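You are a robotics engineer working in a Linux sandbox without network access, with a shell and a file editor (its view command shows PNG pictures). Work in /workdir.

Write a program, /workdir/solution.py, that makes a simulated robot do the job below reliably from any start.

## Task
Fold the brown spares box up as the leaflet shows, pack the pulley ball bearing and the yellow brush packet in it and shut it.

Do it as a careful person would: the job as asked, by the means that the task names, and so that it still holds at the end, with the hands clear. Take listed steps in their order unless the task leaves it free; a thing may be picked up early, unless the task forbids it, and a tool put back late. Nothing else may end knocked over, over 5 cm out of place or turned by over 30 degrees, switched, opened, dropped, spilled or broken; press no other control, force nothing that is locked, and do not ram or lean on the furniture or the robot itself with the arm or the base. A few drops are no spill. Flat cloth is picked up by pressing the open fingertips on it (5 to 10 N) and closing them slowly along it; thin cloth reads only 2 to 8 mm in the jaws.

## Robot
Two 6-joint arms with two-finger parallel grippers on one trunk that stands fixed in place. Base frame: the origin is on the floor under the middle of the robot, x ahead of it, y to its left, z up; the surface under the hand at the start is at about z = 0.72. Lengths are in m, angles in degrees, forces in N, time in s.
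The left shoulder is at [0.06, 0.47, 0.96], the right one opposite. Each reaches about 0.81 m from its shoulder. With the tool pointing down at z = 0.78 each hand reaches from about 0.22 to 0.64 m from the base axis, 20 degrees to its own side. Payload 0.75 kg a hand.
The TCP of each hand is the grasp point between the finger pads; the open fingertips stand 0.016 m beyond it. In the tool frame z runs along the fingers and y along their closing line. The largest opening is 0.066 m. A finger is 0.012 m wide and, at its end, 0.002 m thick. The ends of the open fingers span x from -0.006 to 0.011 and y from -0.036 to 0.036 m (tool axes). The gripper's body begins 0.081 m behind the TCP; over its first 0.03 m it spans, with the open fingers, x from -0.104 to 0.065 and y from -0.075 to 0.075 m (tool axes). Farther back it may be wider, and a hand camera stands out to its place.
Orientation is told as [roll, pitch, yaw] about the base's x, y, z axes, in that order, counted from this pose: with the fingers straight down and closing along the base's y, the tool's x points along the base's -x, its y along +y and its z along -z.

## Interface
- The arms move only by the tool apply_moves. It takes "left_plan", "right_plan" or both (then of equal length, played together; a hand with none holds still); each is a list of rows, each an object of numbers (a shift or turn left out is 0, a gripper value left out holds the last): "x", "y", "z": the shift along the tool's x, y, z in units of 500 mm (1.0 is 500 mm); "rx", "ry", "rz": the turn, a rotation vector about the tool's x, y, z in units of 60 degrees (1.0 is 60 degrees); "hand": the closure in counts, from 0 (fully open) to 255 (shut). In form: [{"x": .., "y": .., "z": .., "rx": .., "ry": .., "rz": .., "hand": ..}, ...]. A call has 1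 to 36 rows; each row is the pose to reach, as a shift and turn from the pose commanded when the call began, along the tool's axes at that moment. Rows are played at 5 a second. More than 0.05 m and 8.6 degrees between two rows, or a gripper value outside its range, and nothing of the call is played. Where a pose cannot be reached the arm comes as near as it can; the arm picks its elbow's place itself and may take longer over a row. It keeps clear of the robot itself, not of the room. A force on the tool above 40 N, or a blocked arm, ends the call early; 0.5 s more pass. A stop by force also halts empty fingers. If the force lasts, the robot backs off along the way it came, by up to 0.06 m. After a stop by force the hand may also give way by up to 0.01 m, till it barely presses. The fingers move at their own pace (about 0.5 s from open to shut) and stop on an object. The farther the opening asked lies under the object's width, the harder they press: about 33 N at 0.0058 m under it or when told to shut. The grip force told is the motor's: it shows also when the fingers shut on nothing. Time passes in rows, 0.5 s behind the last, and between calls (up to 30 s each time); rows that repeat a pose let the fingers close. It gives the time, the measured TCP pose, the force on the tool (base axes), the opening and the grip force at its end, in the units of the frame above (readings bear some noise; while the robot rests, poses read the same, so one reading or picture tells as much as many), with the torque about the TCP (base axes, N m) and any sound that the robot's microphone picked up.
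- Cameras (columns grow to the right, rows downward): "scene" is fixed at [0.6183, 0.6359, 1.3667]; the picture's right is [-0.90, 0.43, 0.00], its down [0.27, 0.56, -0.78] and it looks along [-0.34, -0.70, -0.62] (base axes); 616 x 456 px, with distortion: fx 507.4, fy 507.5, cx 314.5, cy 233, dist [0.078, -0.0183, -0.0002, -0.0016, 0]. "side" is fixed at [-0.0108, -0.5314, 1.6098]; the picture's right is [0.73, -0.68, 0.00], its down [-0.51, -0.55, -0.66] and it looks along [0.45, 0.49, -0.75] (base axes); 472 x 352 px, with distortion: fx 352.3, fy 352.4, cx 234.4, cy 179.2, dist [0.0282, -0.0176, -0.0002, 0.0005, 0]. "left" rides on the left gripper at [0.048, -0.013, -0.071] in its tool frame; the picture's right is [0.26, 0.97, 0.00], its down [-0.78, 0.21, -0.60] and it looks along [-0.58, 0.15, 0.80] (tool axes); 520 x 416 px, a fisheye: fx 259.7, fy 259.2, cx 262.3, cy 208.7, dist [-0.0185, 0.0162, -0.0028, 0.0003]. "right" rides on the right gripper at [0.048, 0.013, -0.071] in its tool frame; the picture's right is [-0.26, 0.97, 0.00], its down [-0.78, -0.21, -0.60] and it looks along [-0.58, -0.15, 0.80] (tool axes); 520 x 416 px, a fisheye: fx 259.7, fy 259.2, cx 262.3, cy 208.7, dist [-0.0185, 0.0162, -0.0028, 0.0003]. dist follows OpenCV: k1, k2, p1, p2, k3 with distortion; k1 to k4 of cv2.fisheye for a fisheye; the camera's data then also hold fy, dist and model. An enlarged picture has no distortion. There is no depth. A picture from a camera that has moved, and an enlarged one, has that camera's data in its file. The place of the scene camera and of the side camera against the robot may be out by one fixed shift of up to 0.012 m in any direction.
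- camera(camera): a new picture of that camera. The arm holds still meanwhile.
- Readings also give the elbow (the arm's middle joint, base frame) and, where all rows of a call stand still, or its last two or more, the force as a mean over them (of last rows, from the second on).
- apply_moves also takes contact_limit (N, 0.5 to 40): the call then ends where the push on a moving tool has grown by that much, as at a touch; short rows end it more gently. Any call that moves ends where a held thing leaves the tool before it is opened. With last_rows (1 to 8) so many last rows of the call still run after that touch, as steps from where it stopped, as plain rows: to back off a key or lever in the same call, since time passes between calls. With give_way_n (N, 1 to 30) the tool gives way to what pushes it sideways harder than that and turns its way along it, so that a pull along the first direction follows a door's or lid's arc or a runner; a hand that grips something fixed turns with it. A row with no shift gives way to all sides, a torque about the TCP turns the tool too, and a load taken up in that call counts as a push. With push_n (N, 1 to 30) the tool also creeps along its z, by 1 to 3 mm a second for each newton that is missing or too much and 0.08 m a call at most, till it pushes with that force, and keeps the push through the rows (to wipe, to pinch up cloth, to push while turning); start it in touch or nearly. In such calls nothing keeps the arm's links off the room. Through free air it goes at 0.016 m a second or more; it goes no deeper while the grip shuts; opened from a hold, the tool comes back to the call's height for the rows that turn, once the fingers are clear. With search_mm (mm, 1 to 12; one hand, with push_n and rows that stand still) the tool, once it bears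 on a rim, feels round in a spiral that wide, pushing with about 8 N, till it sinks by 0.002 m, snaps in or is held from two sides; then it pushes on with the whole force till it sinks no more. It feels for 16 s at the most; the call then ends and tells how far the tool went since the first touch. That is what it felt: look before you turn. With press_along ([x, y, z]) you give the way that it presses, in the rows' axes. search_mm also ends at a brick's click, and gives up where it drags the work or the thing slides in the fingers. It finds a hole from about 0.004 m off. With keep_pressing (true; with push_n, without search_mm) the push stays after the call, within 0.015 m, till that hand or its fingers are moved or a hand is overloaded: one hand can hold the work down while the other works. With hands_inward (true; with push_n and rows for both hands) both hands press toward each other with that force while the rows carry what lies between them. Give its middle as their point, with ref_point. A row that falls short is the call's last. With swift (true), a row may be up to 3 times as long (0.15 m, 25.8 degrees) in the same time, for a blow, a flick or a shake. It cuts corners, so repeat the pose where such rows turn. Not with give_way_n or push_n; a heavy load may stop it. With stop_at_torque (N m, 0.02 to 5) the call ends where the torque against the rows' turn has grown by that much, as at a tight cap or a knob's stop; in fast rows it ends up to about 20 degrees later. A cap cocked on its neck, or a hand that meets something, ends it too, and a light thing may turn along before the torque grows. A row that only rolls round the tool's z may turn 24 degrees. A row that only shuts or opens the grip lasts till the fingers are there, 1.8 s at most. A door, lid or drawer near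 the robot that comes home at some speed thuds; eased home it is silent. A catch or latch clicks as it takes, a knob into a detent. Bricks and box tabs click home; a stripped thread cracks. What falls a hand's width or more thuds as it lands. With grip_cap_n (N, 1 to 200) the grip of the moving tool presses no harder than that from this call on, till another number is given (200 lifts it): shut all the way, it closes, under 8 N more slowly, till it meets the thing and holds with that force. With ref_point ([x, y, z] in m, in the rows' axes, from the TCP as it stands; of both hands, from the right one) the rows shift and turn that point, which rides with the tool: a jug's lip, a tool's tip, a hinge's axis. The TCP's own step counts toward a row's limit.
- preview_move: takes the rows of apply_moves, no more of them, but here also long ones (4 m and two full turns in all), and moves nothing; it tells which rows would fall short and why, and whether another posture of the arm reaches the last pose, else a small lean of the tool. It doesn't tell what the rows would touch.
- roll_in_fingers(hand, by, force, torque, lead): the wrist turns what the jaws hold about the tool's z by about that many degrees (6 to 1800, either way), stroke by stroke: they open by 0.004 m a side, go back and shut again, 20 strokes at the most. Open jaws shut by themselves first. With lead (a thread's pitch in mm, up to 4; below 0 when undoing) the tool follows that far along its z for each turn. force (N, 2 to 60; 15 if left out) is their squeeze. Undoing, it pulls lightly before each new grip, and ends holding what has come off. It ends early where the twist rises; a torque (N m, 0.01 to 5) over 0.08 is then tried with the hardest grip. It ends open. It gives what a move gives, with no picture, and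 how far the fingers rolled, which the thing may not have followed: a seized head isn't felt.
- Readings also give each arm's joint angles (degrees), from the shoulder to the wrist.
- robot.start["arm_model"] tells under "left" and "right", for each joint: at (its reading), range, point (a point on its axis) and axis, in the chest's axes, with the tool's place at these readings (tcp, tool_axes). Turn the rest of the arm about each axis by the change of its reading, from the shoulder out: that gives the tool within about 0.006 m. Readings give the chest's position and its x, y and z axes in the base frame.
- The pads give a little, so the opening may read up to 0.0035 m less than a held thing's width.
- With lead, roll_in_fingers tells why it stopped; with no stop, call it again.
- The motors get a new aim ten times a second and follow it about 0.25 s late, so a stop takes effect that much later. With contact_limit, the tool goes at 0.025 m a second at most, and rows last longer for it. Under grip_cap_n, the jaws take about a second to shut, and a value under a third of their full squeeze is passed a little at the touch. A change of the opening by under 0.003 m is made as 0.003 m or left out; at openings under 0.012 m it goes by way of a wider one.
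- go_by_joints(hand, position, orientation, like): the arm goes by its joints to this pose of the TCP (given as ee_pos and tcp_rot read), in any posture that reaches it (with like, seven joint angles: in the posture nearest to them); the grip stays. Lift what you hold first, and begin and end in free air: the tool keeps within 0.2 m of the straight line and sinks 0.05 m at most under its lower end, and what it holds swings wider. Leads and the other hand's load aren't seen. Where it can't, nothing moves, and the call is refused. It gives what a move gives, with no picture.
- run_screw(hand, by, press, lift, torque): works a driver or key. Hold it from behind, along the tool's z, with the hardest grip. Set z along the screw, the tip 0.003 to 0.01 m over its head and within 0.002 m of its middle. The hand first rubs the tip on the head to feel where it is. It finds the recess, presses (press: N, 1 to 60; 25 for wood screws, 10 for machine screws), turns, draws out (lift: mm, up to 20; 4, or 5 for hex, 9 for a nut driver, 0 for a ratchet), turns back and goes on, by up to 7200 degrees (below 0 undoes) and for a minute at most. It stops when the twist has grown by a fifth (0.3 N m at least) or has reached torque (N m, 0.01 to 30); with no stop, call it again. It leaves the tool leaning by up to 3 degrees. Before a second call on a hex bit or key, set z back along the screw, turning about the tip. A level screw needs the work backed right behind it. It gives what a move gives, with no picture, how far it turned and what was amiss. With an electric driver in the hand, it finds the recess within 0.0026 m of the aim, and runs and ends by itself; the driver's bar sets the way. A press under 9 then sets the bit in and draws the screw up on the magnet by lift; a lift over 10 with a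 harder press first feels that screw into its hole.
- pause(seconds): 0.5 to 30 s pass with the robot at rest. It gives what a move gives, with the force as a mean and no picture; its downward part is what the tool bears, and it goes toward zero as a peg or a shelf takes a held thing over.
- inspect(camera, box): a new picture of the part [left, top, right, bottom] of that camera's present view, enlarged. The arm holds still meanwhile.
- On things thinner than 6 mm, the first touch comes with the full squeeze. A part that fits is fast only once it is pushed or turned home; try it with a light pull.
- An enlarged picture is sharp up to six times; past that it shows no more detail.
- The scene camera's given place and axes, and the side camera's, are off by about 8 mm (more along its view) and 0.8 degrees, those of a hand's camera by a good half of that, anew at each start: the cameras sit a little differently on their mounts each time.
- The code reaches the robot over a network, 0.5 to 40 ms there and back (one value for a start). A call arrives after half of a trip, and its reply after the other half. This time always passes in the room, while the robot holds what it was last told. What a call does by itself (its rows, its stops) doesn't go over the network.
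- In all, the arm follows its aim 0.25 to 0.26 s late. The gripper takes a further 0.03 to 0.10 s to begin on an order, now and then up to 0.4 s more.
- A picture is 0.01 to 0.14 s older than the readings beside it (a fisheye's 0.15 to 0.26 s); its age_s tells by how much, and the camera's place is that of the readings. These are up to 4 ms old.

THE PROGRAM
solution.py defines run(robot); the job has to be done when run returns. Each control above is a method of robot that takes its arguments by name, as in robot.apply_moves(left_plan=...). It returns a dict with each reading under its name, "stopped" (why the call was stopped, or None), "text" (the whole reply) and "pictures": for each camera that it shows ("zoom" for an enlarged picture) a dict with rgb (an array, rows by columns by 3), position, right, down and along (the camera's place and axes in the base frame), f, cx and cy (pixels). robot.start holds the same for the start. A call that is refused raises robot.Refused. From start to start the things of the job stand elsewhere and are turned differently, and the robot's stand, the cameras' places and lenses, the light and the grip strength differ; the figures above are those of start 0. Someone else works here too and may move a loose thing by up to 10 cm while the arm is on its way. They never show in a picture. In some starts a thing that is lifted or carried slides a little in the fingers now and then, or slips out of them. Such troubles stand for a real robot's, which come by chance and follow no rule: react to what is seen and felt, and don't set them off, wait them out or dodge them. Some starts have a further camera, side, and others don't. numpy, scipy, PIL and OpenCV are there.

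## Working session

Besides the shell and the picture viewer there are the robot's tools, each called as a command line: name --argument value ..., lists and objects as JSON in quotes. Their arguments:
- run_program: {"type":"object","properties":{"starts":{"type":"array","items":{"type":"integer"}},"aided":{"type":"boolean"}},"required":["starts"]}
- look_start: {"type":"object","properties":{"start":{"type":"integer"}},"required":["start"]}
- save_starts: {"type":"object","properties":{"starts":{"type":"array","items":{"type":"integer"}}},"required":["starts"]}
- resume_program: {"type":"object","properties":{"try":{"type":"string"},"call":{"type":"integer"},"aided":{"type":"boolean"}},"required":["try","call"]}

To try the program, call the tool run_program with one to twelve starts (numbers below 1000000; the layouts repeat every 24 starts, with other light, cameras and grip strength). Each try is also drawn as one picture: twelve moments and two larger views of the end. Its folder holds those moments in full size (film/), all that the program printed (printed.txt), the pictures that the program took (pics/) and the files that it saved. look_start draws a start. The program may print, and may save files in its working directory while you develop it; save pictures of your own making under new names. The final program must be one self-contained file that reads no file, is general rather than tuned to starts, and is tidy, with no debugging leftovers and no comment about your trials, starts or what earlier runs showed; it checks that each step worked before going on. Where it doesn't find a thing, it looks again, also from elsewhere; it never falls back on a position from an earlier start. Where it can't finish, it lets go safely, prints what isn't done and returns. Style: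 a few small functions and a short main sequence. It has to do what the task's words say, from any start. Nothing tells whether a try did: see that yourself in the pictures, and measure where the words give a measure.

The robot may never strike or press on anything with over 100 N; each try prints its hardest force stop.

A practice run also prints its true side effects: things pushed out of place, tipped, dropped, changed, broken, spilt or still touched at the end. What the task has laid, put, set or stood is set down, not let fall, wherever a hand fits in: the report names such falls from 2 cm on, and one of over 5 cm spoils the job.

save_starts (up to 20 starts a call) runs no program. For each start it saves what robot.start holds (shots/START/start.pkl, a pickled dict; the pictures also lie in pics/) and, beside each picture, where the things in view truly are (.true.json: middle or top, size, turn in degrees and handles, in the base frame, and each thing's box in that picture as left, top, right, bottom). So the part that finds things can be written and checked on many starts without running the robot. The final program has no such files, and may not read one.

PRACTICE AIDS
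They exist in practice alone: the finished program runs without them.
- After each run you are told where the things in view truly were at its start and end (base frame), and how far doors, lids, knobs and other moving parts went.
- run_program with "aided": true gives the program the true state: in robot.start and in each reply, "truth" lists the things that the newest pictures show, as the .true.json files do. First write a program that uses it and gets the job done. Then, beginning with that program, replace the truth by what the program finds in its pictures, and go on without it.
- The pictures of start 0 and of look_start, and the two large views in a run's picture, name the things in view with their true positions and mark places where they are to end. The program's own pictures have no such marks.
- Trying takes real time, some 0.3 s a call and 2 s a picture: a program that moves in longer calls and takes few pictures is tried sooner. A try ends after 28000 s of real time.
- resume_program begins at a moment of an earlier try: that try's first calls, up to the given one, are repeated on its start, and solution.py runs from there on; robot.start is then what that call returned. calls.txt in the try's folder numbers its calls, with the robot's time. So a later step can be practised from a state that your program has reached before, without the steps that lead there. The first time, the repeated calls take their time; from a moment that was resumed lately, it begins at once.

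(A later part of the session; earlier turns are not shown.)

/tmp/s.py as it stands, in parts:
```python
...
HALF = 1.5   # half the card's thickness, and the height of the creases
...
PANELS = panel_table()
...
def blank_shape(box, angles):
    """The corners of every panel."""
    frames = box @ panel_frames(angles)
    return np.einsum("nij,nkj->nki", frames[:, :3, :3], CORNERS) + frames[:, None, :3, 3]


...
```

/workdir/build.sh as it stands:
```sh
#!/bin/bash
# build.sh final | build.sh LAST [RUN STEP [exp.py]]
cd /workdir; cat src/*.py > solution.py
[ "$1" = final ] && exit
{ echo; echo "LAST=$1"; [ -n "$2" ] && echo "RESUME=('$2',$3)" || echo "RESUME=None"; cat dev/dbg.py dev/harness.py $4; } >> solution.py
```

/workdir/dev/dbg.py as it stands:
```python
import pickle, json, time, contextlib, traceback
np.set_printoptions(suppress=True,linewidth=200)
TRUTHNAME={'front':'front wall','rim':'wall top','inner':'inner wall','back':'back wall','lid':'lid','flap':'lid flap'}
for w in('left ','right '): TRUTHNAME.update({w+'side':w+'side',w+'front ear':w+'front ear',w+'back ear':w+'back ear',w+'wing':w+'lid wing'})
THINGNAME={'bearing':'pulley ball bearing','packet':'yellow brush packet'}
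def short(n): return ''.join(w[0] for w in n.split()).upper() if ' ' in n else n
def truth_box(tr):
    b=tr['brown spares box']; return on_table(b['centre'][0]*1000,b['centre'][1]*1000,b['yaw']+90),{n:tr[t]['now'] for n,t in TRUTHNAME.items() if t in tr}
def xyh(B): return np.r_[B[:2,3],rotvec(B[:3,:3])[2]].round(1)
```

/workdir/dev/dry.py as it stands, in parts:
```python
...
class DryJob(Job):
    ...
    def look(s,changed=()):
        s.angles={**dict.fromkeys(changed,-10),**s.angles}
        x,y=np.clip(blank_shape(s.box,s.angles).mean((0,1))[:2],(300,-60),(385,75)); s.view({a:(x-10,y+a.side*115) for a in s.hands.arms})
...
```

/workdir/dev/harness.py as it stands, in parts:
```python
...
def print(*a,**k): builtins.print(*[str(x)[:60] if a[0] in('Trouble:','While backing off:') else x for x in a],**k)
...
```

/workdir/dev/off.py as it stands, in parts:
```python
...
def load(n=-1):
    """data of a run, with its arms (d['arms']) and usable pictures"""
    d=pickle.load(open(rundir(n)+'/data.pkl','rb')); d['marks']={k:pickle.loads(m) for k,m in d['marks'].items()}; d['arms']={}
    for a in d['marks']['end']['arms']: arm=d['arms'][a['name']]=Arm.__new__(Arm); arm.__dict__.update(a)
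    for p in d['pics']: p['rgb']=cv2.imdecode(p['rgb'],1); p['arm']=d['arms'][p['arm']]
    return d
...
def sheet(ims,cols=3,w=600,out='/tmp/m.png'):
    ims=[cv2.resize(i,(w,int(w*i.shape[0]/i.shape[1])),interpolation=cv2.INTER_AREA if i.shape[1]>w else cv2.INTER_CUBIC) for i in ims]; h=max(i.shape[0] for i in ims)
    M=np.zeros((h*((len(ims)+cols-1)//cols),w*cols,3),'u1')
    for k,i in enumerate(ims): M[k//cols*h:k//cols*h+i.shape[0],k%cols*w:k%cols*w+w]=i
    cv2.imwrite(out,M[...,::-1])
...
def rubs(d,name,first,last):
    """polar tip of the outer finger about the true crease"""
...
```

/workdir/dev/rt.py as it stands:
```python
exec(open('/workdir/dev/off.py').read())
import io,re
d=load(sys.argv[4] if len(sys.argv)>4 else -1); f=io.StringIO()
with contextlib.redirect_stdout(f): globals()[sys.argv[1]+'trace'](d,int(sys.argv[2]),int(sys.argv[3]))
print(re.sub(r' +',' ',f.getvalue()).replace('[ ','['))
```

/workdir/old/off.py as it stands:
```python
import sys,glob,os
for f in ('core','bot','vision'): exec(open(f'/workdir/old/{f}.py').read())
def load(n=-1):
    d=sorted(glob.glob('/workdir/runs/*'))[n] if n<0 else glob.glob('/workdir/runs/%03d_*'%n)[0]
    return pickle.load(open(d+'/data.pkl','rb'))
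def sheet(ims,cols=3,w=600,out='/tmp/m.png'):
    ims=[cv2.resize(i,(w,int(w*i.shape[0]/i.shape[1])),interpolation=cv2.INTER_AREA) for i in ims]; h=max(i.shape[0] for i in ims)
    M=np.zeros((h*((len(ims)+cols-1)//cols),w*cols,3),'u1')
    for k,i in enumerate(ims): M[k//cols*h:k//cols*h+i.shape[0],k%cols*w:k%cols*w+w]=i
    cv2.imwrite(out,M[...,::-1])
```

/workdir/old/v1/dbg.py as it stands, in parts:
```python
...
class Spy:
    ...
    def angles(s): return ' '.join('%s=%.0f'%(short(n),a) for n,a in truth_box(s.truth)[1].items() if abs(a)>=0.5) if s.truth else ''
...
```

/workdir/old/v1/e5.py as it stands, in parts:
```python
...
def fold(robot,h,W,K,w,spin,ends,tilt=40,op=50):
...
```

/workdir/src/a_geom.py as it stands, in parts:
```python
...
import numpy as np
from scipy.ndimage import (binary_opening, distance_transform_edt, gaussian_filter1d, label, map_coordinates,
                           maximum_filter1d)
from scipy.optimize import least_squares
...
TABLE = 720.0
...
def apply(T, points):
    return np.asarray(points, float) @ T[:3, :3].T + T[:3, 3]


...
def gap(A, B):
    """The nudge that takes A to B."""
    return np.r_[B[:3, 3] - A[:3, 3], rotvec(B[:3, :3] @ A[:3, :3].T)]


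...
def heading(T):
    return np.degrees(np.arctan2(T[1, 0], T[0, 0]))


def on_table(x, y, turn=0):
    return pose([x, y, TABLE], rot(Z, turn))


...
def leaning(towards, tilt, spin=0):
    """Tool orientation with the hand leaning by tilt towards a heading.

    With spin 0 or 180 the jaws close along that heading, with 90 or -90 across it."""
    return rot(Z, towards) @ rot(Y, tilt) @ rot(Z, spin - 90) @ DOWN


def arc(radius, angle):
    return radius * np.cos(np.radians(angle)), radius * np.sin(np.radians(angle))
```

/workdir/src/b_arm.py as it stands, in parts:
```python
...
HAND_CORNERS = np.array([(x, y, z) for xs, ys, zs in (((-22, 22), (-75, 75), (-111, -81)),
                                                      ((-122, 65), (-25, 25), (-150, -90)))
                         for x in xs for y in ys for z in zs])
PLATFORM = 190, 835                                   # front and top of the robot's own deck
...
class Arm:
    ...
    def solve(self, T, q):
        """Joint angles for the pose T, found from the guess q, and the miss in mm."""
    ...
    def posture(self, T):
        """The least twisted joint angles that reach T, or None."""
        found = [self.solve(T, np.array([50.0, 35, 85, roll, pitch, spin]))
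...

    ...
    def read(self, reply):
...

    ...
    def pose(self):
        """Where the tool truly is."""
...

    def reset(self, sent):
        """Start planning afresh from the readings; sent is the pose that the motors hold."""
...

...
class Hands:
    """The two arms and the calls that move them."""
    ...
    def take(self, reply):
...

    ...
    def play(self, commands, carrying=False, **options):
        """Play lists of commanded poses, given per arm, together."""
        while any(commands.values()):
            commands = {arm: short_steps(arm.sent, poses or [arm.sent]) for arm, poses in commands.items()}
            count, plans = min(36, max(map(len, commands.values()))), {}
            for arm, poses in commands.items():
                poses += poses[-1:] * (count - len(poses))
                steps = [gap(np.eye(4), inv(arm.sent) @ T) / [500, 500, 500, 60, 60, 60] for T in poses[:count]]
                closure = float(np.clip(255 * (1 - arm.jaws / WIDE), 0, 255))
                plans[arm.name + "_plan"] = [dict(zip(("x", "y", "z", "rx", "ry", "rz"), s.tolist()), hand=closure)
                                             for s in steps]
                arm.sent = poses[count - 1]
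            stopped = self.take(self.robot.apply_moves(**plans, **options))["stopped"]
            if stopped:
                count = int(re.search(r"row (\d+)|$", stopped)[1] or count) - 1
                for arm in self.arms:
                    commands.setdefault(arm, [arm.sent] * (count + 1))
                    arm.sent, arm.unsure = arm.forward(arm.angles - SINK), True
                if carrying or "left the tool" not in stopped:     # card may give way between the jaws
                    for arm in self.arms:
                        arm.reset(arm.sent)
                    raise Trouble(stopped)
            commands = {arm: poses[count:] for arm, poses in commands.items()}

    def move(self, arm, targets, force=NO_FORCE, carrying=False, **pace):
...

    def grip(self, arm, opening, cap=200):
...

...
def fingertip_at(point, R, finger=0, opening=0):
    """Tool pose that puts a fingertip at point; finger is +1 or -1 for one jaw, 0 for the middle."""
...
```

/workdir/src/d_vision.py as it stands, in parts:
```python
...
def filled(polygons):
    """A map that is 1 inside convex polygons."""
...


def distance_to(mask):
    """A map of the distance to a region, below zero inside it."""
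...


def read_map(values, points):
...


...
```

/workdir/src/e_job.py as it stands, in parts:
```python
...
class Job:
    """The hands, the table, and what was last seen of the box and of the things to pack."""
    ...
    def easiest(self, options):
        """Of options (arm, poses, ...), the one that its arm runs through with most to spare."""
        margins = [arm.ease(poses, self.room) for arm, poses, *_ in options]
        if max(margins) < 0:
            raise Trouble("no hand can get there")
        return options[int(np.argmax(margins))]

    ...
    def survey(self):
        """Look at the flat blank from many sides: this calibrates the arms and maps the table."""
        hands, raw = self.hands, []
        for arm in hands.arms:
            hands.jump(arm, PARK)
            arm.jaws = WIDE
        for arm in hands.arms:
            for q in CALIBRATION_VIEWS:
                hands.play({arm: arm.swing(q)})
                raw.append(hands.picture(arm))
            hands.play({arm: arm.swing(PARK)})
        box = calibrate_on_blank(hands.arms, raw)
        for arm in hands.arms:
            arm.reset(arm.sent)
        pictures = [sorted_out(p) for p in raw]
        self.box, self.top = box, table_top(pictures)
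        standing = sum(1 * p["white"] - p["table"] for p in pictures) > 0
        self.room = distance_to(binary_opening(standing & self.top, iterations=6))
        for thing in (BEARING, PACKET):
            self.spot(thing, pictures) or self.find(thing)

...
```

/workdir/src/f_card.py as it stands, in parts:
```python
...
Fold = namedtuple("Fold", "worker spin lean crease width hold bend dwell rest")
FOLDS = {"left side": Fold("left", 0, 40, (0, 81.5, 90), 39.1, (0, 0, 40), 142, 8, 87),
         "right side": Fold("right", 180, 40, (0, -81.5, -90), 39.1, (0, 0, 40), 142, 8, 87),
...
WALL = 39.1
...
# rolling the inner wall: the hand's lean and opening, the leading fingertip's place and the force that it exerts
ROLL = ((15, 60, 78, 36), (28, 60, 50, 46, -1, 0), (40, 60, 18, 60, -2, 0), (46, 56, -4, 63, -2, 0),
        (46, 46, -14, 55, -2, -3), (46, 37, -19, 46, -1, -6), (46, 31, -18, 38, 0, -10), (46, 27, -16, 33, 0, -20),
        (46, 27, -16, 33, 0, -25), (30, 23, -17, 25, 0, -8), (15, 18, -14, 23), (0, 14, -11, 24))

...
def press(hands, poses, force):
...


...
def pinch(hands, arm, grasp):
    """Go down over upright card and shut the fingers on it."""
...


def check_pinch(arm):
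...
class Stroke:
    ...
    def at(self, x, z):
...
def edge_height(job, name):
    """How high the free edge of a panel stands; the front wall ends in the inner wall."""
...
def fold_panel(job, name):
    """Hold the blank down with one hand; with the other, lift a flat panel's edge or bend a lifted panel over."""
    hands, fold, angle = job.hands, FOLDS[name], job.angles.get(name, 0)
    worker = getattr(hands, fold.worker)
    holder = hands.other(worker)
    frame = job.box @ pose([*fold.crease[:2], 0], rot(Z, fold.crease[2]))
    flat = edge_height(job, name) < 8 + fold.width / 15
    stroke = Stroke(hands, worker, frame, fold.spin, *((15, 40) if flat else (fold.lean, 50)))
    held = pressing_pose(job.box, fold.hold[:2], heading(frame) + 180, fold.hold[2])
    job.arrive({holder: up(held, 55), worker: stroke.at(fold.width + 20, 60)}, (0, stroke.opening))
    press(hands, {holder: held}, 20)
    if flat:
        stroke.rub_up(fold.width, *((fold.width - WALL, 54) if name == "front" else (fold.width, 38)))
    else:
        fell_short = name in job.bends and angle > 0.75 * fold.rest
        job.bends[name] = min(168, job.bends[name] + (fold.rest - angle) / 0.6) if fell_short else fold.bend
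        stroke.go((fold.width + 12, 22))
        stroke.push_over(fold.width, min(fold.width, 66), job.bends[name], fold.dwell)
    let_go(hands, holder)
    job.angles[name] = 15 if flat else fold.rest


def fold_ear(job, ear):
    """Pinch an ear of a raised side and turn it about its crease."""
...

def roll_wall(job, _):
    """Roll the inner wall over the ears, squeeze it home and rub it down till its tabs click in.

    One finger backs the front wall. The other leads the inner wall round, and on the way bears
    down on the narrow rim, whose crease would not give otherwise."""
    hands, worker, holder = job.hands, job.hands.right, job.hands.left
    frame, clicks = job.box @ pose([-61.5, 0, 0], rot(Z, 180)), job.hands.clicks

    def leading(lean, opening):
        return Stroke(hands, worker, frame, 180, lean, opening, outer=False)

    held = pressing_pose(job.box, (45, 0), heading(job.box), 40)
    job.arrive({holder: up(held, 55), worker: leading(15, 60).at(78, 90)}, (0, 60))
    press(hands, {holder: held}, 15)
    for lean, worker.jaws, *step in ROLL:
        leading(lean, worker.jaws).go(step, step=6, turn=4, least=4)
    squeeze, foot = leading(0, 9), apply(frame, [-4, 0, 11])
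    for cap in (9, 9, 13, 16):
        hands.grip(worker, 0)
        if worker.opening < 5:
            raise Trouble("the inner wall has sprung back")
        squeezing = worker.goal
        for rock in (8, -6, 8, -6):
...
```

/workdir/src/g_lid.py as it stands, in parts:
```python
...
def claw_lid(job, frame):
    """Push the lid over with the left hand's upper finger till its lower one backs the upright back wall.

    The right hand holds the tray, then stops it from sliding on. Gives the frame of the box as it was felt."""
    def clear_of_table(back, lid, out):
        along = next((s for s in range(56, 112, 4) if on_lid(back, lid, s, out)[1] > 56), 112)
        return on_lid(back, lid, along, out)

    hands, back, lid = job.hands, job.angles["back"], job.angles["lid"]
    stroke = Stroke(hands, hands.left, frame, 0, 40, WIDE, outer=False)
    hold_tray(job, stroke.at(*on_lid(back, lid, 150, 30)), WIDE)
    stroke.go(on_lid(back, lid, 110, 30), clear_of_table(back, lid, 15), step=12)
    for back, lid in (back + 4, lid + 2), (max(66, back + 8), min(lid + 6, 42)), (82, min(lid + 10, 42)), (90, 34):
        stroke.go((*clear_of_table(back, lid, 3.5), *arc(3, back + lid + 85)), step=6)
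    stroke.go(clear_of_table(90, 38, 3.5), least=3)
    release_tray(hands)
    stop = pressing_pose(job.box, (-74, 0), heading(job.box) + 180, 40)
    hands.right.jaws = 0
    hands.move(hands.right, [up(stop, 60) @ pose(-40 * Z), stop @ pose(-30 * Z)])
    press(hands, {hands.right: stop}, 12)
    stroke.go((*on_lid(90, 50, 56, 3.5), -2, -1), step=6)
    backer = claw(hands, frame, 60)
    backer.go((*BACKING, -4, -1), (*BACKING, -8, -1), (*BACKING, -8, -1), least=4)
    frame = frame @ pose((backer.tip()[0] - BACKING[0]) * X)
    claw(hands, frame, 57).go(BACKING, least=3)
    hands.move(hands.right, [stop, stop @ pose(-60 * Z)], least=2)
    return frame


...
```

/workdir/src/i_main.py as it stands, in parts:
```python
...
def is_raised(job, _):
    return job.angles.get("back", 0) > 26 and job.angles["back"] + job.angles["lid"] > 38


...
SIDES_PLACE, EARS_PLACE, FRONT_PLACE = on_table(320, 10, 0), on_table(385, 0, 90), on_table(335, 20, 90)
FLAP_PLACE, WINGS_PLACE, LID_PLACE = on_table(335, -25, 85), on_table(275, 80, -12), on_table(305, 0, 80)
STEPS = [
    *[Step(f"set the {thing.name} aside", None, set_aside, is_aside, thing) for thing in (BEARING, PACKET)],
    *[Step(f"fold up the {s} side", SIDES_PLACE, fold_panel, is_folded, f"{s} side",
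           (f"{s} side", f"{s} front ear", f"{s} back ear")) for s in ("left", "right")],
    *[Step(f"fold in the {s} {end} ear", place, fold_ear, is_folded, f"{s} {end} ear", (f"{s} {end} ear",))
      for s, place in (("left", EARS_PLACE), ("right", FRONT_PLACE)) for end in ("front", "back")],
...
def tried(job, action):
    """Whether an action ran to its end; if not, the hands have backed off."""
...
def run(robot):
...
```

```bash
cd /workdir && cat > /tmp/a.py <<'E'
exec(open('/workdir/dev/off.py').read())
d=load('066_start33'); R=d['arms']['right']
for e in d['log']:
    if 644<=e['n']<=652:
        R.read(e); print(e['n'],[k for k in e if not k.startswith(('left','right','chest'))], R.angles, R.pose[:3,3].round(), gap(R.pose,e['goal']['right'][0]).round(), e['right_force'], e['clock'])
print(R.limits)
import collections
keys=collections.Counter()
for r in glob.glob('/workdir/runs/066*'):
    for e in pickle.load(open(r+'/data.pkl','rb'))['log']: keys.update(e.keys())
print(keys)
E
python /tmp/a.py; grep -n "^64[4-7]" runs/066_start33/calls.txt | cut -c1-300; ls runs/066_start33
```

```text
644 ['stopped', 'clock', 'stops so far', 'call', 'n', 'goal', 'truth'] [ 46.7  37.5 109.5 100.6  17.   55. ] [372. -64. 760.] [-3. -3. -2. -1. -0.  1.] [-2.6, -2.0, 6.3] 1330.0
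645 ['stopped', 'clock', 'stops so far', 'call', 'n', 'goal', 'truth'] [ 43.9  26.5 118.8  90.5  18.1  62.4] [ 358. -104.  803.] [-0. -0.  1.  0. -0.  0.] [5.2, 6.4, -8.0] 1331.7
646 ['stopped', 'clock', 'stops so far', 'call', 'n', 'goal', 'truth'] [ 55.1  23.1 132.1 135.   16.8  25.9] [ 272. -107.  787.] [  1.   3. -26.   0.  -0.   0.] [-2.1, -3.7, 4.3] 1333.8
647 ['stopped', 'clock', 'stops so far', 'call', 'n', 'goal', 'truth'] [ 56.3  29.4 127.5 138.7  17.9  22.9] [275. -88. 763.] [  3.   2. -25.   0.  -0.  -0.] [-4.9, -5.0, 4.9] 1335.6
648 ['stopped', 'clock', 'stops so far', 'call', 'n', 'goal', 'truth'] [ 56.3  29.4 127.5 138.4  17.9  22.9] [275. -88. 763.] [  3.   2. -25.   0.  -0.  -1.] [-4.1, -4.7, 4.5] 1336.7
649 ['stopped', 'clock', 'stops so far', 'call', 'n', 'goal', 'truth'] [ 56.2  29.4 127.5 138.4  17.9  22.9] [276. -88. 763.] [  2.   3. -25.   0.  -0.  -0.] [-1.3, -3.2, 4.2] 1338.2
650 ['stopped', 'clock', 'stops so far', 'call', 'n', 'goal', 'truth'] [ 55.9  29.5 127.5 138.5  17.8  23. ] [278. -90. 762.] [  0.   4. -24.   1.  -1.   0.] [-0.2, 0.2, 2.6] 1339.5
651 ['stopped', 'clock', 'stops so far', 'call', 'n', 'goal', 'truth'] [ 53.2  15.6 135.9 126.4  16.4  34.1] [ 271. -122.  820.] [ -4.  -0. -37.  -1.   0.   1.] [4.3, 6.0, -7.2] 1341.0
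652 ['stopped', 'clock', 'stops so far', 'call', 'n', 'goal', 'truth'] [ 56.    8.5 122.2  33.9  17.   40.3] [284. -87. 892.] [ -4.   2. -36.  -1.   0.   1.] [-4.1, -6.5, 0.8] 1346.0
[[-175. -104.    2. -175. -105. -175.]
 [ 175.   70.  178.  175.  126.  175.]]
Counter({'stopped': 6473, 'call': 6473, 'n': 6473, 'truth': 6473, 'goal': 6463, 'clock': 5618, 'left_ee_pos': 5618, 'left_tcp_rot': 5618, 'left_force': 5618, 'left_moment': 5618, 'left_opening': 5618, 'left_gripper_force': 5618, 'left_joint angles': 5618, 'left_elbow': 5618, 'right_ee_pos': 5618, 'right_tcp_rot': 5618, 'right_force': 5618, 'right_moment': 5618, 'right_opening': 5618, 'right_gripper_force': 5618, 'right_joint angles': 5618, 'right_elbow': 5618, 'chest position': 5618, 'chest axes': 5618, "right joints allow a turn about the tool's z of": 3882, "left joints allow a turn about the tool's z of": 3497, 'stops so far': 2150, 'left_mean force': 1517, 'right_mean force': 1517, 'taken': 855, 'stopped in row 4 (right hand)': 24, 'heard': 8, 'stopped in row 2 (right hand)': 4, 'right hand out of reach, approached as far as the arm can': 3, 'stopped in row 6 (right hand)': 2, 'stopped in row 7 (right hand)': 2, 'stopped in row 3 (right hand)': 1, 'stopped (right hand)': 1})
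644:644 1330.0 s apply_moves
645:645 1331.7 s apply_moves
646:646 1333.8 s apply_moves
647:647 1335.6 s apply_moves
calls.txt
data.pkl
film
film.png
log.txt
pics
printed.txt
solution.py
```

```bash
cd /workdir && cat > /tmp/a.py <<'E'
import pickle,glob
for r in sorted(glob.glob('/workdir/runs/06[26]*')):
    for e in pickle.load(open(r+'/data.pkl','rb'))['log']:
        for k in e:
            if 'reach' in k or k=='stopped (right hand)' or k=='stopped (left hand)': print(r[-11:],e['n'],k,'=>',e[k])
E
python /tmp/a.py | cut -c1-420
```

```text
066_start27 703 stopped (right hand) => the held thing left the tool; the commanded pose is now the measured one
066_start33 646 right hand out of reach, approached as far as the arm can => row 8 (row 8: the arm would meet the robot's body; short by 0.012 m and 0.0 degrees)
066_start33 647 right hand out of reach, approached as far as the arm can => row 6 (row 6: the arm would meet the robot's body; short by 0.003 m and 0.0 degrees)
066_start33 649 right hand out of reach, approached as far as the arm can => row 5 (row 5: the arm would meet the robot's body; short by 0.003 m and 0.0 degrees)
```

```bash
cd /workdir && sed -n '/STEP 6/,/STEP 8/p' runs/066_start34/log.txt; sed -n '/STEP 12/,/STEP 13/p' runs/066_start33/log.txt; cat > /tmp/a.py <<'E'
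exec(open('/workdir/dev/off.py').read())
d=load('066_start33'); rubs(d,'left wing',442,454); rubs(d,'left wing',459,471); rubs(d,'left wing',516,534)
d=load('066_start34'); rubs(d,'left side',74,100)
E
python /tmp/a.py
```

```text
STEP 6 fold in the right front ear call 225 t=451
  #237 look [337.2  20.4  89.9] off [ 1.2 -1.6 -1.1] pur 0.99 
  #252 look [337.9  20.5  90.1] off [ 1.9 -0.5 -0.9] pur 0.99 RFE=89(86)
STEP 7 fold in the right back ear call 252 t=515
Trouble: no hand can get there
  #261 look [337.7  20.5  90.1] off [ 1.7 -0.5 -0.9] pur 0.99 RBE=-10(-11)
Trouble: no hand can get there
  #270 look [337.8  20.5  90.1] off [ 1.8 -0.5 -0.9] pur 0.99 RBE=-10(-11)
Trouble: no hand can get there
  #279 look [337.8  20.5  90.1] off [ 1.8 -0.5 -0.9] pur 0.99 RBE=-10(-11)
  #294 look [339.3  21.8  90.2] off [ 1.3 -1.2 -0.8] pur 0.99 RBE=89(88)
STEP 8 fold up the front wall call 294 t=581
STEP 12 fold up the left wing call 440 t=895
  #458 look [276.5  78.6 -11.2] off [-0.5 -0.4 -0.2] pur 0.99 LW=18(8) RW=96(92) rim=80(84) inner=99(95)
  #472 look [276.4  78.8 -11.2] off [-0.6 -0.2 -0.2] pur 0.99 LW=17(7) RW=96(92) rim=80(84) inner=99(95) LS=84(88)
  #486 look [276.4  79.2 -11.2] off [-0.6 -0.8 -0.2] pur 0.99 LW=17(7) RW=96(92) rim=80(84) inner=99(95) LS=84(88)
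  #500 look [276.1  79.3 -11.2] off [-0.9 -0.7 -0.2] pur 0.99 LW=18(7) RW=96(92) rim=80(84) inner=99(95) LS=84(88)
  #514 look [276.4  80.  -11.3] off [-0.6  0.  -0.3] pur 0.99 LW=13(7) RW=96(92) rim=80(84) inner=99(95) RBE=85(90)
  #532 look [277.   80.4 -11.3] off [ 0.  -0.6 -0.3] pur 0.98 LW=39(40) RW=96(92) rim=80(84) inner=99(95)
  #546 look [277.6  80.8 -11.4] off [-0.4 -0.2 -0.4] pur 0.98 LW=97(96) RW=96(92) rim=80(84) inner=99(95)
STEP 13 pack the bearing call 546 t=1129
left wing 442:(53,58.6)F-1,3|0 443:(35,10.2)F4,3|0 444:(34,0.2)F3,8|0 445:(29,-0.7)F15,6|0 446:(29,1.8)F12,-8|3 447:(28,3.6)F9,-9|7 448:(28,7.0)F11,-10|13 449:(26,13.1)F13,-6|25 450:(-29,19.7)F-2,-7|8 451:(44,26.4)F-4,-6|8 452:(45,26.7)F-3,-6|8 453:(44,114.8)F-0,-5|8 454:(69,175.6)F-7,-3|8
left wing 459:(52,58.4)F0,4|8 460:(53,57.9)F1,3|8 461:(43,21.9)F4,4|8 462:(33,6.6)F4,4|8 463:(-29,8.8)F5,4|7 464:(-29,8.8)F2,4|7 465:(52,69.6)F-4,-6|7 466:(53,69.0)F-4,-5|7 467:(52,110.4)F-1,-6|7 468:(69,174.1)F-6,-3|7 469:(69,174.1)F-5,-3|7 471:(69,173.7)F-5,-3|7
left wing 516:(51,58.2)F-1,3|7 517:(35,10.8)F4,4|7 518:(34,-0.1)F5,9|7 519:(29,-0.5)F12,7|7 520:(28,1.1)F10,-6|9 521:(28,4.0)F10,-7|16 522:(26,8.4)F12,-6|24 523:(23,14.2)F14,-4|34 524:(3,19.5)F6,-4|82 525:(44,26.0)F-4,-5|40 526:(43,26.4)F-5,-5|40 527:(43,114.5)F-1,-7|40 528:(67,175.6)F-6,-2|40 529:(67,175.6)F-5,-2|40 531:(67,175.8)F-5,-2|40 533:(53,58.8)F-0,3|40 534:(53,58.8)F1,4|40
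left side 74:(17,3.7)F6,16|-0 75:(17,3.4)F6,9|-0 76:(15,54.7)F-4,-8|0 77:(13,122.7)F0,-6|0 78:(76,176.7)F0,-6|0 79:(76,176.7)F-1,-5|0 81:(76,176.7)F-3,-4|0 83:(59,58.1)F-1,3|0 84:(60,57.7)F0,3|0 85:(45,9.8)F6,4|0 86:(43,0.2)F8,12|0 87:(38,0.3)F18,10|0 88:(37,0.7)F11,-9|1 89:(37,4.8)F10,-10|8 90:(37,9.5)F9,-10|14 91:(36,12.2)F17,-9|19 92:(-1,30.5)F-0,-6|8 93:(52,37.7)F-8,-6|8 94:(52,38.0)F-8,-6|8 95:(51,114.4)F-0,-6|8 96:(83,178.6)F0,-5|8 97:(82,179.1)F-0,-5|8 99:(82,179.1)F-0,-5|8
```

```bash
cd /workdir && cat > /tmp/a.py <<'E'
exec(open('/workdir/dev/off.py').read())
NAMES=['lo%d'%i for i in range(6)]+['hi%d'%i for i in range(6)]+['q4','q2','deck','clear','miss']
def ease(self, poses, room):
    q, M = self.posture(poses[0]), []
    for T in poses if q is not None else ():
        q, miss = self.solve(T, q)
        x, _, z = (corners := apply(T, HAND_CORNERS)).T
        deck = np.maximum(x - PLATFORM[0], z - PLATFORM[1]).min()
        clear = (read_map(room, corners) + 0.2 * (z - TABLE)).min()
        M.append([*(q - self.limits[0]), *(self.limits[1] - q), abs(q[4]) - 10, (q[2] - 40) / 2, deck / 2, clear / 3, 50 - 50 * miss])
    if not M: return 'none'
    M=np.array(M).min(0); return '%s=%.0f'%(NAMES[M.argmin()],M.min())
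class Stop(Exception): pass
def easiest(self,options): print('   ',[ease(a,p,self.room) for a,p,*_ in options],end=''); raise Stop
Job.easiest=easiest
for r in sorted(glob.glob('/workdir/runs/06[26]*')):
    d=load(os.path.basename(r)); print(r[-11:],end='')
    for k in (4,5,6,7):
        m=d['marks'][k+1]; j=Job.__new__(Job); j.__dict__.update(m['job']); j.top,j.room=d['maps']; h=j.hands=Hands.__new__(Hands); h.left,h.right=d['arms']['left'],d['arms']['right']
        j.angles=dict(j.angles); j.angles[STEPS[k].subject]=-10
        try: fold_ear(j,STEPS[k].subject)
        except Stop: pass
    print()
E
python /tmp/a.py
```

```text
062_start24    ['miss=-59', 'deck=10']    ['deck=12', 'miss=-391']    ['q2=3', 'miss=-20441']    ['miss=-19753', 'q2=9']
062_start25    ['miss=-248', 'deck=11']    ['deck=11', 'miss=-201']    ['q2=2', 'miss=-20368']    ['miss=-19853', 'q2=10']
062_start26    ['miss=-119', 'deck=11']    ['deck=12', 'miss=-371']    ['q2=1', 'miss=-20389']    ['miss=-19750', 'q2=10']
062_start28    ['miss=-171', 'deck=10']    ['deck=11', 'miss=-200']    ['q2=2', 'miss=-20290']    ['miss=-19925', 'q2=10']
062_start29    ['miss=-114', 'deck=9']    ['deck=11', 'miss=-237']    ['q2=2', 'miss=-20331']    ['miss=-19864', 'q2=10']
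062_start30    ['miss=-177', 'deck=10']    ['deck=11', 'miss=-249']    ['q2=1', 'miss=-20335']    ['miss=-19759', 'q2=9']
062_start31    ['miss=-92', 'deck=10']    ['deck=11', 'miss=-285']    ['q2=1', 'miss=-20397']    ['miss=-19725', 'q2=10']
062_start32    ['miss=-81', 'deck=10']    ['deck=11', 'miss=-340']    ['q2=2', 'miss=-20362']    ['miss=-19910', 'q2=11']
062_start38    ['miss=-140', 'deck=10']    ['deck=11', 'miss=-232']    ['q2=1', 'miss=-20385']    ['miss=-19801', 'q2=11']
062_start43    ['miss=-29', 'deck=9']    ['deck=10', 'miss=-243']    ['q2=2', 'miss=-20410']    ['miss=-19809', 'q2=10']
066_start27    ['miss=-136', 'deck=10']    ['deck=11', 'miss=-218']    ['q2=2', 'miss=-20331']    ['miss=-19707', 'q2=9']
066_start33    ['miss=-327', 'deck=12']    ['hi5=12', 'miss=-242']    ['q2=2', 'miss=-20436']    ['miss=-19717', 'q2=10']
066_start34    ['miss=-169', 'deck=11']    ['clear=11', 'miss=-326']    ['q2=1', 'miss=-20323']    ['miss=-19797', 'clear=0']
066_start35    ['miss=-190', 'deck=11']    ['deck=11', 'miss=-220']    ['q2=1', 'miss=-20417']    ['miss=-19695', 'q2=9']
066_start36    ['miss=-219', 'deck=11']    ['deck=12', 'miss=-242']    ['q2=2', 'miss=-20440']    ['miss=-19749', 'q2=10']
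066_start37    ['miss=-286', 'deck=12']    ['deck=12', 'miss=-189']    ['q2=1', 'miss=-20369']    ['miss=-19763', 'q2=10']
066_start39    ['miss=-202', 'deck=10']    ['deck=10', 'miss=-172']    ['q2=1', 'miss=-20483']    ['miss=-19652', 'q2=10']
066_start40    ['miss=-139', 'deck=11']    ['deck=12', 'miss=-314']    ['q2=1', 'miss=-20462']    ['miss=-19661', 'q2=10']
066_start41    ['miss=-176', 'deck=11']    ['deck=12', 'miss=-295']    ['q2=1', 'miss=-20227']    ['miss=-19893', 'q2=10']
066_start45    ['miss=-108', 'deck=10']    ['deck=11', 'miss=-254']    ['q2=1', 'miss=-20358']    ['miss=-19807', 'q2=10']
```

```bash
cd /workdir && cat > /tmp/a.py <<'E'
exec(open('/workdir/dev/off.py').read())
ims=[]
for r in sorted(glob.glob('/workdir/runs/066*')):
    d=pickle.load(open(r+'/data.pkl','rb')); top,room=d['maps']
    im=np.zeros(top.shape+(3,),'u1'); im[top]=(60,60,160); im[room<=0]=255
    im=np.ascontiguousarray(im.transpose(1,0,2)[::-1,::-1]); cv2.putText(im,r[-2:],(5,40),0,1.2,(255,255,0),2); ims.append(im)
sheet(ims,5,240)
E
python /tmp/a.py
```

```text
(no output)
```

View /tmp/m.png

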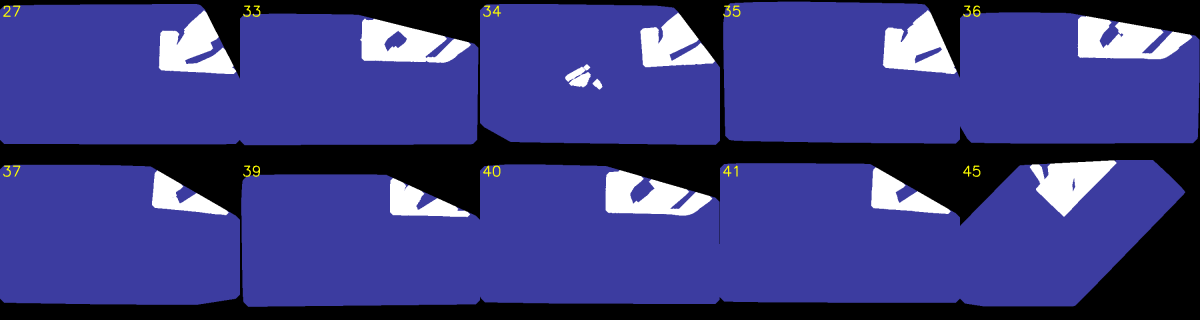

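```bash
cd /workdir && grep -n "label" src/*.py; python - <<'E'
def sub(f,a,b):
    s=open(f).read(); assert s.count(a)==1,(f,a,s.count(a)); open(f,'w').write(s.replace(a,b))
F='src/f_card.py'
sub(F,'''def roll_wall(job, _):''','''def crease_rim(hands, frame, front, slope):
    """Pinch the inner wall and the narrow rim together and bend them over, so that the rim's crease gives first."""
    def holding(front, slope, depth=1):
        x, z = np.add(arc(WALL, front), arc(depth, slope))
        return frame @ fingertip_at(np.array([x, 0, z + HALF]), leaning(0, 90 - slope, 180))

    arm = hands.right
    hands.move(arm, [holding(front, slope, 60), holding(front, slope, 10)], step=12)
    arm.jaws = 14
    hands.move(arm, holding(70, 85, 4), step=5, turn=4)
    pinch(hands, arm, holding(70, 85))
    hands.move(arm, [holding(*pair) for pair in ((50, 95), (30, 105), (12, 110), (12, 110), (40, 95))], turn=4, least=5)
    check_pinch(arm)
    hands.grip(arm, 60)
    hands.move(arm, holding(40, 95, 60), step=10)


def roll_wall(job, _):''')
sub(F,'''    One finger backs the front wall. The other leads the inner wall round, and on the way bears
    down on the narrow rim, whose crease would not give otherwise."""''','''    One finger backs the front wall; the other leads the inner wall round and bears down on the rim."""''')
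sub(F,'''job.hands.clicks

    def leading''','''job.hands.clicks
    front, bend = job.angles["front"], job.angles["rim"] + job.angles["inner"]

    def leading''')
sub(F,'''leading(15, 60).at(78, 90)}, (0, 60))
    press(hands, {holder: held}, 15)
''','''leading(15, 60).at(60, 105)}, (0, 60))
    press(hands, {holder: held}, 15)
    if bend < 55:
        crease_rim(hands, frame, front, min(front + 0.9 * bend, 105))
''')
sub(F,'''ROLL = ((15, 60, 78, 36), (28, 60, 50, 46, -1, 0), (40, 60, 18, 60, -2, 0), (46, 56, -4, 63, -2, 0),
        (46, 46, -14, 55, -2, -3), (46, 37, -19, 46, -1, -6), (46, 31, -18, 38, 0, -10), (46, 27, -16, 33, 0, -20),
        (46, 27, -16, 33, 0, -25), (30, 23, -17, 25, 0, -8), (15, 18, -14, 23), (0, 14, -11, 24))''',
'''ROLL = ((15, 60, 65, 90), (28, 60, 55, 48), (40, 60, 18, 60, -2, 0), (46, 56, -4, 63, -2, 0),
        (46, 46, -14, 55, -2, -3), (46, 37, -18, 46, -1, -6), (46, 31, -17, 38, 0, -10), (46, 28, -16, 33, 0, -18),
        (46, 28, -16, 33, 0, -22), (30, 23, -17, 25, 0, -8), (15, 18, -14, 23), (0, 14, -11, 24))''')
sub(F,'''    flat = edge_height(job, name) < 8 + fold.width / 15
''','''    missed = name in job.bends and angle < 25       # a finger has failed to get under the edge
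    flat = missed or edge_height(job, name) < 8 + fold.width / 15
''')
sub(F,'''    if flat:
        stroke.rub_up''','''    if flat:
        job.bends.pop(name, None)
        stroke.rub_up''')
s=open(F).read().replace('(0, 0, 40), 142, 8, 87)','(0, 0, 40), 144, 8, 87)'); open(F,'w').write(s)
B='src/b_arm.py'
sub(B,'''            stopped = self.take(self.robot.apply_moves(**plans, **options))["stopped"]
''','''            reply = self.take(self.robot.apply_moves(**plans, **options))
            stopped = reply["stopped"] or next((key for key in reply if "out of reach" in key), None)
''')
sub(B,'''            arm.reset(arm.sent)
        for wider''','''            arm.reset(arm.sent)
            arm.unsure = True
        for wider''')
sub('src/g_lid.py','''heading(job.box) + 180, 40)''','''heading(job.box) + 205, 40)''')
sub('src/i_main.py','''job.angles["lid"] > 38''','''job.angles["lid"] > 31''')
sub('src/e_job.py','''        self.room = distance_to(binary_opening(standing & self.top, iterations=6))''','''        self.room = distance_to(binary_opening(standing & self.top & (filled(blank_shape(box, {})) == 0), iterations=6))''')
sub('src/e_job.py','''if max(margins) < 0:''','''if max(margins) < -3:''')
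sub('src/a_geom.py','''from scipy.ndimage import (binary_opening, distance_transform_edt, gaussian_filter1d, label, map_coordinates,
                           maximum_filter1d)''','''from scipy.ndimage import binary_opening, distance_transform_edt, gaussian_filter1d, map_coordinates, maximum_filter1d''')
E
cat > /tmp/dry1.py <<'E'
exec(open('/workdir/dev/dry.py').read())
claw_height=lambda h: 44
for dx,dy,dp in ((0,0,0),(-13,-13,-7),(-13,13,7),(13,13,0)):
    j=DryJob((335+dx,20+dy,90+dp)); j.angles={n:87 for n in PANELS if 'side' in n or 'ear' in n}; j.angles.update(front=39,rim=12,inner=12)
    j.hands.held=5.5
    j.run('roll',roll_wall,j,0)
    j.locked=True; j.angles.update(flap=50); j.angles.update({'left wing':95,'right wing':95,'back':36,'lid':0}); j.box=on_table(305+dx,dy,80+dp); j.hands.held=1.7
    j.run('shut',shut_lid,j,0)
E
python /tmp/dry1.py
```

```text
src/a_geom.py:13:from scipy.ndimage import (binary_opening, distance_transform_edt, gaussian_filter1d, label, map_coordinates,
roll                         hands=41 platform=70 leaflet=24 limit=15 q4=25 table=18 card=24 transit=42 t=53  
shut                         hands=37 platform=35 leaflet=58 limit=29 q4=22 table=18 card=2 transit=26 t=65 {'card': ('l', 37, [316.0, 51.0, 781.0])} 
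roll                         hands=41 platform=47 leaflet=53 limit=18 q4=18 table=18 card=24 transit=42 t=52  
shut                         hands=37 platform=4 leaflet=73 limit=31 q4=17 table=18 card=2 transit=26 t=65 {'platform': ('r', 43, [264.0, -138.0, 795.0]), 'card': ('l', 37, [309.0, 36.0, 781.0])} 
roll                         hands=41 platform=40 leaflet=25 limit=13 q4=23 table=18 card=24 transit=42 t=53  
shut                         hands=36 platform=34 leaflet=52 limit=27 q4=26 table=18 card=2 transit=25 t=65 {'card': ('l', 37, [297.0, 65.0, 781.0])} 
roll                         hands=41 platform=83 leaflet=19 limit=11 q4=27 table=18 card=24 transit=42 t=53  
shut                         hands=37 platform=48 leaflet=54 limit=25 q4=23 table=18 card=2 transit=26 t=65 {'card': ('l', 37, [329.0, 64.0, 781.0])} 
```

```bash
cd /workdir && sed -i 's/on_table(305, 0, 80)/on_table(315, 0, 80)/' src/i_main.py && cat > dev/e_roll.py <<'E'
def experiment(j):
    tried(j,lambda: roll_wall(j,0)); j.look(("front","rim","inner"))
E
./build.sh 9 062_start26 9 dev/e_roll.py
```

```text
(no output)
```

resume_program --try "062_start26" --call 264 --aided true

```text
start 26: the program ran to its end; ended at 670 s after 54 calls; force stops 0; side effects: none; picture: runs/067_start26/film.png
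truly, at the start (base frame, m): brown spares box middle [0.382, 0.117, 0.721], turned -118.0 degrees; pulley ball bearing middle [0.453, 0.305, 0.731], turned 26.0 degrees; brown spares box inside top [0.384, 0.116, 0.723], turned -118.0 degrees; yellow brush packet middle [0.482, -0.14, 0.731], turned 180.0 degrees; brown spares box left front ear middle [0.357, 0.244, 0.721], turned to -0.0 degrees (shut 90.0, open 0.0); brown spares box right back ear middle [0.406, -0.01, 0.721], turned to 0.0 degrees (shut 90.0, open 0.0); brown spares box right side middle [0.335, 0.027, 0.721], turned to 0.0 degrees (shut 90.0, open 0.0); brown spares box left side middle [0.43, 0.206, 0.721], turned to 0.0 degrees (shut 90.0, open 0.0); brown spares box right lid wing middle [0.481, -0.039, 0.721], turned to 0.0 degrees (shut 90.0, open 0.0); brown spares box inner wall middle [0.27, 0.176, 0.721], turned to 0.0 degrees (shut 90.0, open 0.0); brown spares box wall top middle [0.29, 0.165, 0.721], turned to -0.0 degrees (shut 90.0, open 0.0); brown spares box front wall middle [0.31, 0.155, 0.721], turned to -0.0 degrees (shut 90.0, open 0.0); brown spares box right front ear middle [0.262, 0.066, 0.721], turned to -0.0 degrees (shut 90.0, open 0.0); brown spares box back wall middle [0.454, 0.078, 0.721], turned to -0.0 degrees (shut 90.0, open 0.0); brown spares box left back ear middle [0.501, 0.168, 0.721], turned to 0.0 degrees (shut 90.0, open 0.0); brown spares box lid middle [0.521, 0.043, 0.721], turned to -0.0 degrees (shut 90.0, open 0.0)
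truly, at the end (base frame, m): brown spares box middle [0.339, 0.008, 0.722], turned -1.0 degrees; pulley ball bearing middle [0.474, 0.352, 0.731], turned 26.0 degrees; brown spares box inside top [0.339, 0.01, 0.723], turned -1.0 degrees; yellow brush packet middle [0.523, -0.237, 0.731], turned 179.0 degrees; brown spares box inner wall middle [0.338, -0.06, 0.767], turned to 72.0 degrees (shut 90.0, open 0.0); brown spares box wall top middle [0.338, -0.077, 0.756], turned to 32.4 degrees (shut 90.0, open 0.0); brown spares box left front ear middle [0.28, -0.051, 0.743], turned to 86.9 degrees (shut 90.0, open 0.0); brown spares box front wall middle [0.338, -0.065, 0.737], turned to 52.4 degrees (shut 90.0, open 0.0); brown spares box right front ear middle [0.397, -0.051, 0.742], turned to 88.5 degrees (shut 90.0, open 0.0); brown spares box left side middle [0.256, 0.009, 0.741], turned to 85.7 degrees (shut 90.0, open 0.0); brown spares box lid middle [0.34, 0.166, 0.722], turned to -0.1 degrees (shut 90.0, open 0.0); brown spares box left back ear middle [0.279, 0.069, 0.742], turned to 86.1 degrees (shut 90.0, open 0.0); brown spares box left lid wing middle [0.249, 0.169, 0.722], turned to 0.0 degrees (shut 90.0, open 0.0); brown spares box lid flap middle [0.341, 0.237, 0.722], turned to 0.0 degrees (shut 90.0, open 0.0); brown spares box back wall middle [0.34, 0.09, 0.722], turned to 0.1 degrees (shut 90.0, open 0.0); brown spares box right side middle [0.422, 0.008, 0.741], turned to 86.2 degrees (shut 90.0, open 0.0)
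truly, parts that move: brown spares box left front ear turns from 90 (shut) to 0 (open) degrees: -0 at the start, -0 to 92.3 on the way, 86.9 at the end; brown spares box right back ear turns from 90 (shut) to 0 (open) degrees: 0 at the start, 0 to 85.9 on the way, 85.8 at the end; brown spares box right side turns from 90 (shut) to 0 (open) degrees: 0 at the start, 0 to 90.9 on the way, 86.2 at the end; brown spares box left side turns from 90 (shut) to 0 (open) degrees: 0 at the start, 0 to 90.6 on the way, 85.7 at the end; brown spares box right lid wing turns from 90 (shut) to 0 (open) degrees: 0 at the start, 0 to 0 on the way, 0 at the end; brown spares box inner wall turns from 90 (shut) to 0 (open) degrees: 0 at the start, 0 to 121.6 on the way, 72 at the end; brown spares box wall top turns from 90 (shut) to 0 (open) degrees: -0 at the start, -0 to 61.4 on the way, 32.4 at the end; brown spares box front wall turns from 90 (shut) to 0 (open) degrees: -0 at the start, -0 to 90.7 on the way, 52.4 at the end
```

```bash
cd /workdir && cat $(ls -d runs/* | tail -1)/log.txt; python dev/rt.py roll 267 296 | cut -c1-130
```

```text
  * call 283 stopped row 4 (right hand): the held thing left the tool; the commanded 
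  * call 285 stopped row 4 (right hand): the held thing left the tool; the commanded 
  * call 287 stopped row 3 (right hand): the held thing left the tool; the commanded 
  #318 look [340.6   9.7  89.5] off [1.6 1.7 0.5] pur 0.99 front=52(52) rim=30(32) inner=80(72)
calls 318 sim 670 real 103 cpu 2 22:55:22
END front=52 rim=32 inner=72 back=0 lid=-0 flap=0 LS=86 LFE=87 LBE=86 LW=0 RS=86 RFE=88 RBE=86 RW=0
267 lead [11 48] [10 49] trail [62 16] F [6 5] op60 | 34 4 27 ear 88 hinge [38 27] edge [54 61] [338 18 90] t 0 
268 lead [6 42] [3 43] trail [20 41] F [12 3] op14 | 62 4 27 ear 88 hinge [21 42] edge [19 79] [338 17 90] t 0 
269 lead [4 39] [3 40] trail [19 38] F [13 4] op14 | 64 4 27 ear 88 hinge [20 43] edge [16 79] [338 17 90] t 0 
270 lead [10 39] [9 39] trail [13 39] F [9 4] op2 | 71 8 13 ear 88 hinge [14 45] edge [13 82] [338 17 90] t 0 
271 lead [28 28] [26 28] trail [30 29] F [-8 0] op2 | 41 46 16 ear 88 hinge [30 34] edge [23 70] [339 17 90] t 0 
272 lead [-2 27] [-3 25] trail [57 32] F [-9 -4] op60 | 40 32 24 ear 88 hinge [32 33] edge [28 70] [339 17 90] t 0 
273 lead [-8 83] [-8 84] trail [52 88] F [0 -7] op60 | 40 32 24 ear 88 hinge [32 33] edge [28 70] [339 17 90] t 0 
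274 lead [63 90] [62 90] trail [121 75] F [-9 -5] op60 | 40 32 24 ear 88 hinge [32 33] edge [28 70] [339 17 90] t 0 
275 lead [54 46] [52 48] trail [107 18] F [0 4] op60 | 40 32 24 ear 88 hinge [32 33] edge [28 70] [339 17 90] t 0 
276 lead [13 60] [15 60] trail [59 21] F [5 5] op60 | 56 33 30 ear 88 hinge [22 41] edge [4 73] [339 17 90] t 0 
277 lead [-9 64] [-7 63] trail [30 23] F [7 5] op56 | 70 38 34 ear 88 hinge [12 45] edge [-17 68] [339 17 90] t 0 
278 lead [-18 52] [-17 55] trail [14 19] F [7 7] op46 | 72 50 44 ear 88 hinge [8 45] edge [-27 53] [339 17 90] t 0 
279 lead [-20 42] [-21 46] trail [6 15] F [6 10] op38 | 73 61 53 ear 92 hinge [7 44] edge [-29 39] [339 17 90] t 0 
280 lead [-20 36] [-20 39] trail [3 13] F [6 17] op32 | 76 58 70 ear 91 hinge [5 44] edge [-29 30] [339 17 90] t 0 
281 lead [-19 29] [-20 34] trail [2 7] F [-3 17] op30 | 84 44 99 ear 89 hinge [0 46] edge [-25 19] [339 17 90] t 0 
282 lead [-20 27] [-20 34] trail [2 6] F [-2 21] op30 | 85 50 98 ear 89 hinge [-2 45] edge [-24 16] [339 17 90] t 0 
283 lead [-18 22] [-19 25] trail [0 11] F [1 1] op22 | 87 58 98 ear 89 hinge [-3 44] edge [-20 12] [339 17 90] t 0 
284 lead [-18 22] [-19 25] trail [1 11] F [3 2] op22 | 87 58 98 ear 89 hinge [-3 44] edge [-20 12] [339 17 90] t 0 
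285 lead [-17 22] [-17 23] trail [1 17] F [-4 0] op19 | 88 56 102 ear 89 hinge [-4 45] edge [-19 11] [339 17 90] t 1 
286 lead [-17 22] [-17 23] trail [1 17] F [9 0] op19 | 88 56 102 ear 89 hinge [-4 45] edge [-19 11] [339 17 90] t 1 
287 lead [-13 24] [-14 24] trail [0 22] F [-4 0] op13 | 89 58 112 ear 90 hinge [-5 44] edge [-12 8] [340 17 90] t 2 
288 lead [-14 25] [-14 24] trail [-1 25] F [14 2] op13 | 89 58 112 ear 90 hinge [-5 44] edge [-12 8] [340 17 90] t 4 
289 lead [-10 24] [-11 24] trail [-1 24] F [9 2] op9 | 91 60 119 ear 90 hinge [-6 44] edge [-6 7] [341 17 90] t 3 
290 lead [-10 24] [-11 24] trail [-1 24] F [9 2] op9 | 91 60 119 ear 90 hinge [-6 44] edge [-6 7] [341 17 90] t 3 
291 lead [-9 15] [-10 13] trail [-1 15] F [7 6] op8 | 91 60 119 ear 90 hinge [-6 44] edge [-6 7] [341 17 90] t 0 
292 lead [-15 15] [-14 13] trail [0 15] F [2 3] op15 | 89 55 113 ear 90 hinge [-5 45] edge [-13 9] [341 17 90] t 0 
293 lead [-15 23] [-14 24] trail [0 23] F [-2 -10] op16 | 89 52 112 ear 89 hinge [-5 45] edge [-15 10] [341 17 90] t 2 
294 lead [-9 24] [-10 24] trail [-1 24] F [-3 -11] op8 | 91 57 122 ear 90 hinge [-6 44] edge [-6 8] [342 17 90] t 2 
295 lead [-10 25] [-11 24] trail [-1 25] F [3 -8] op9 | 91 58 120 ear 90 hinge [-6 44] edge [-7 8] [342 17 90] t 2 
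296 lead [-9 11] [-10 13] trail [-1 11] F [9 0] op9 | 91 60 119 ear 90 hinge [-6 44] edge [-6 7] [342 17 90] t 0 
```

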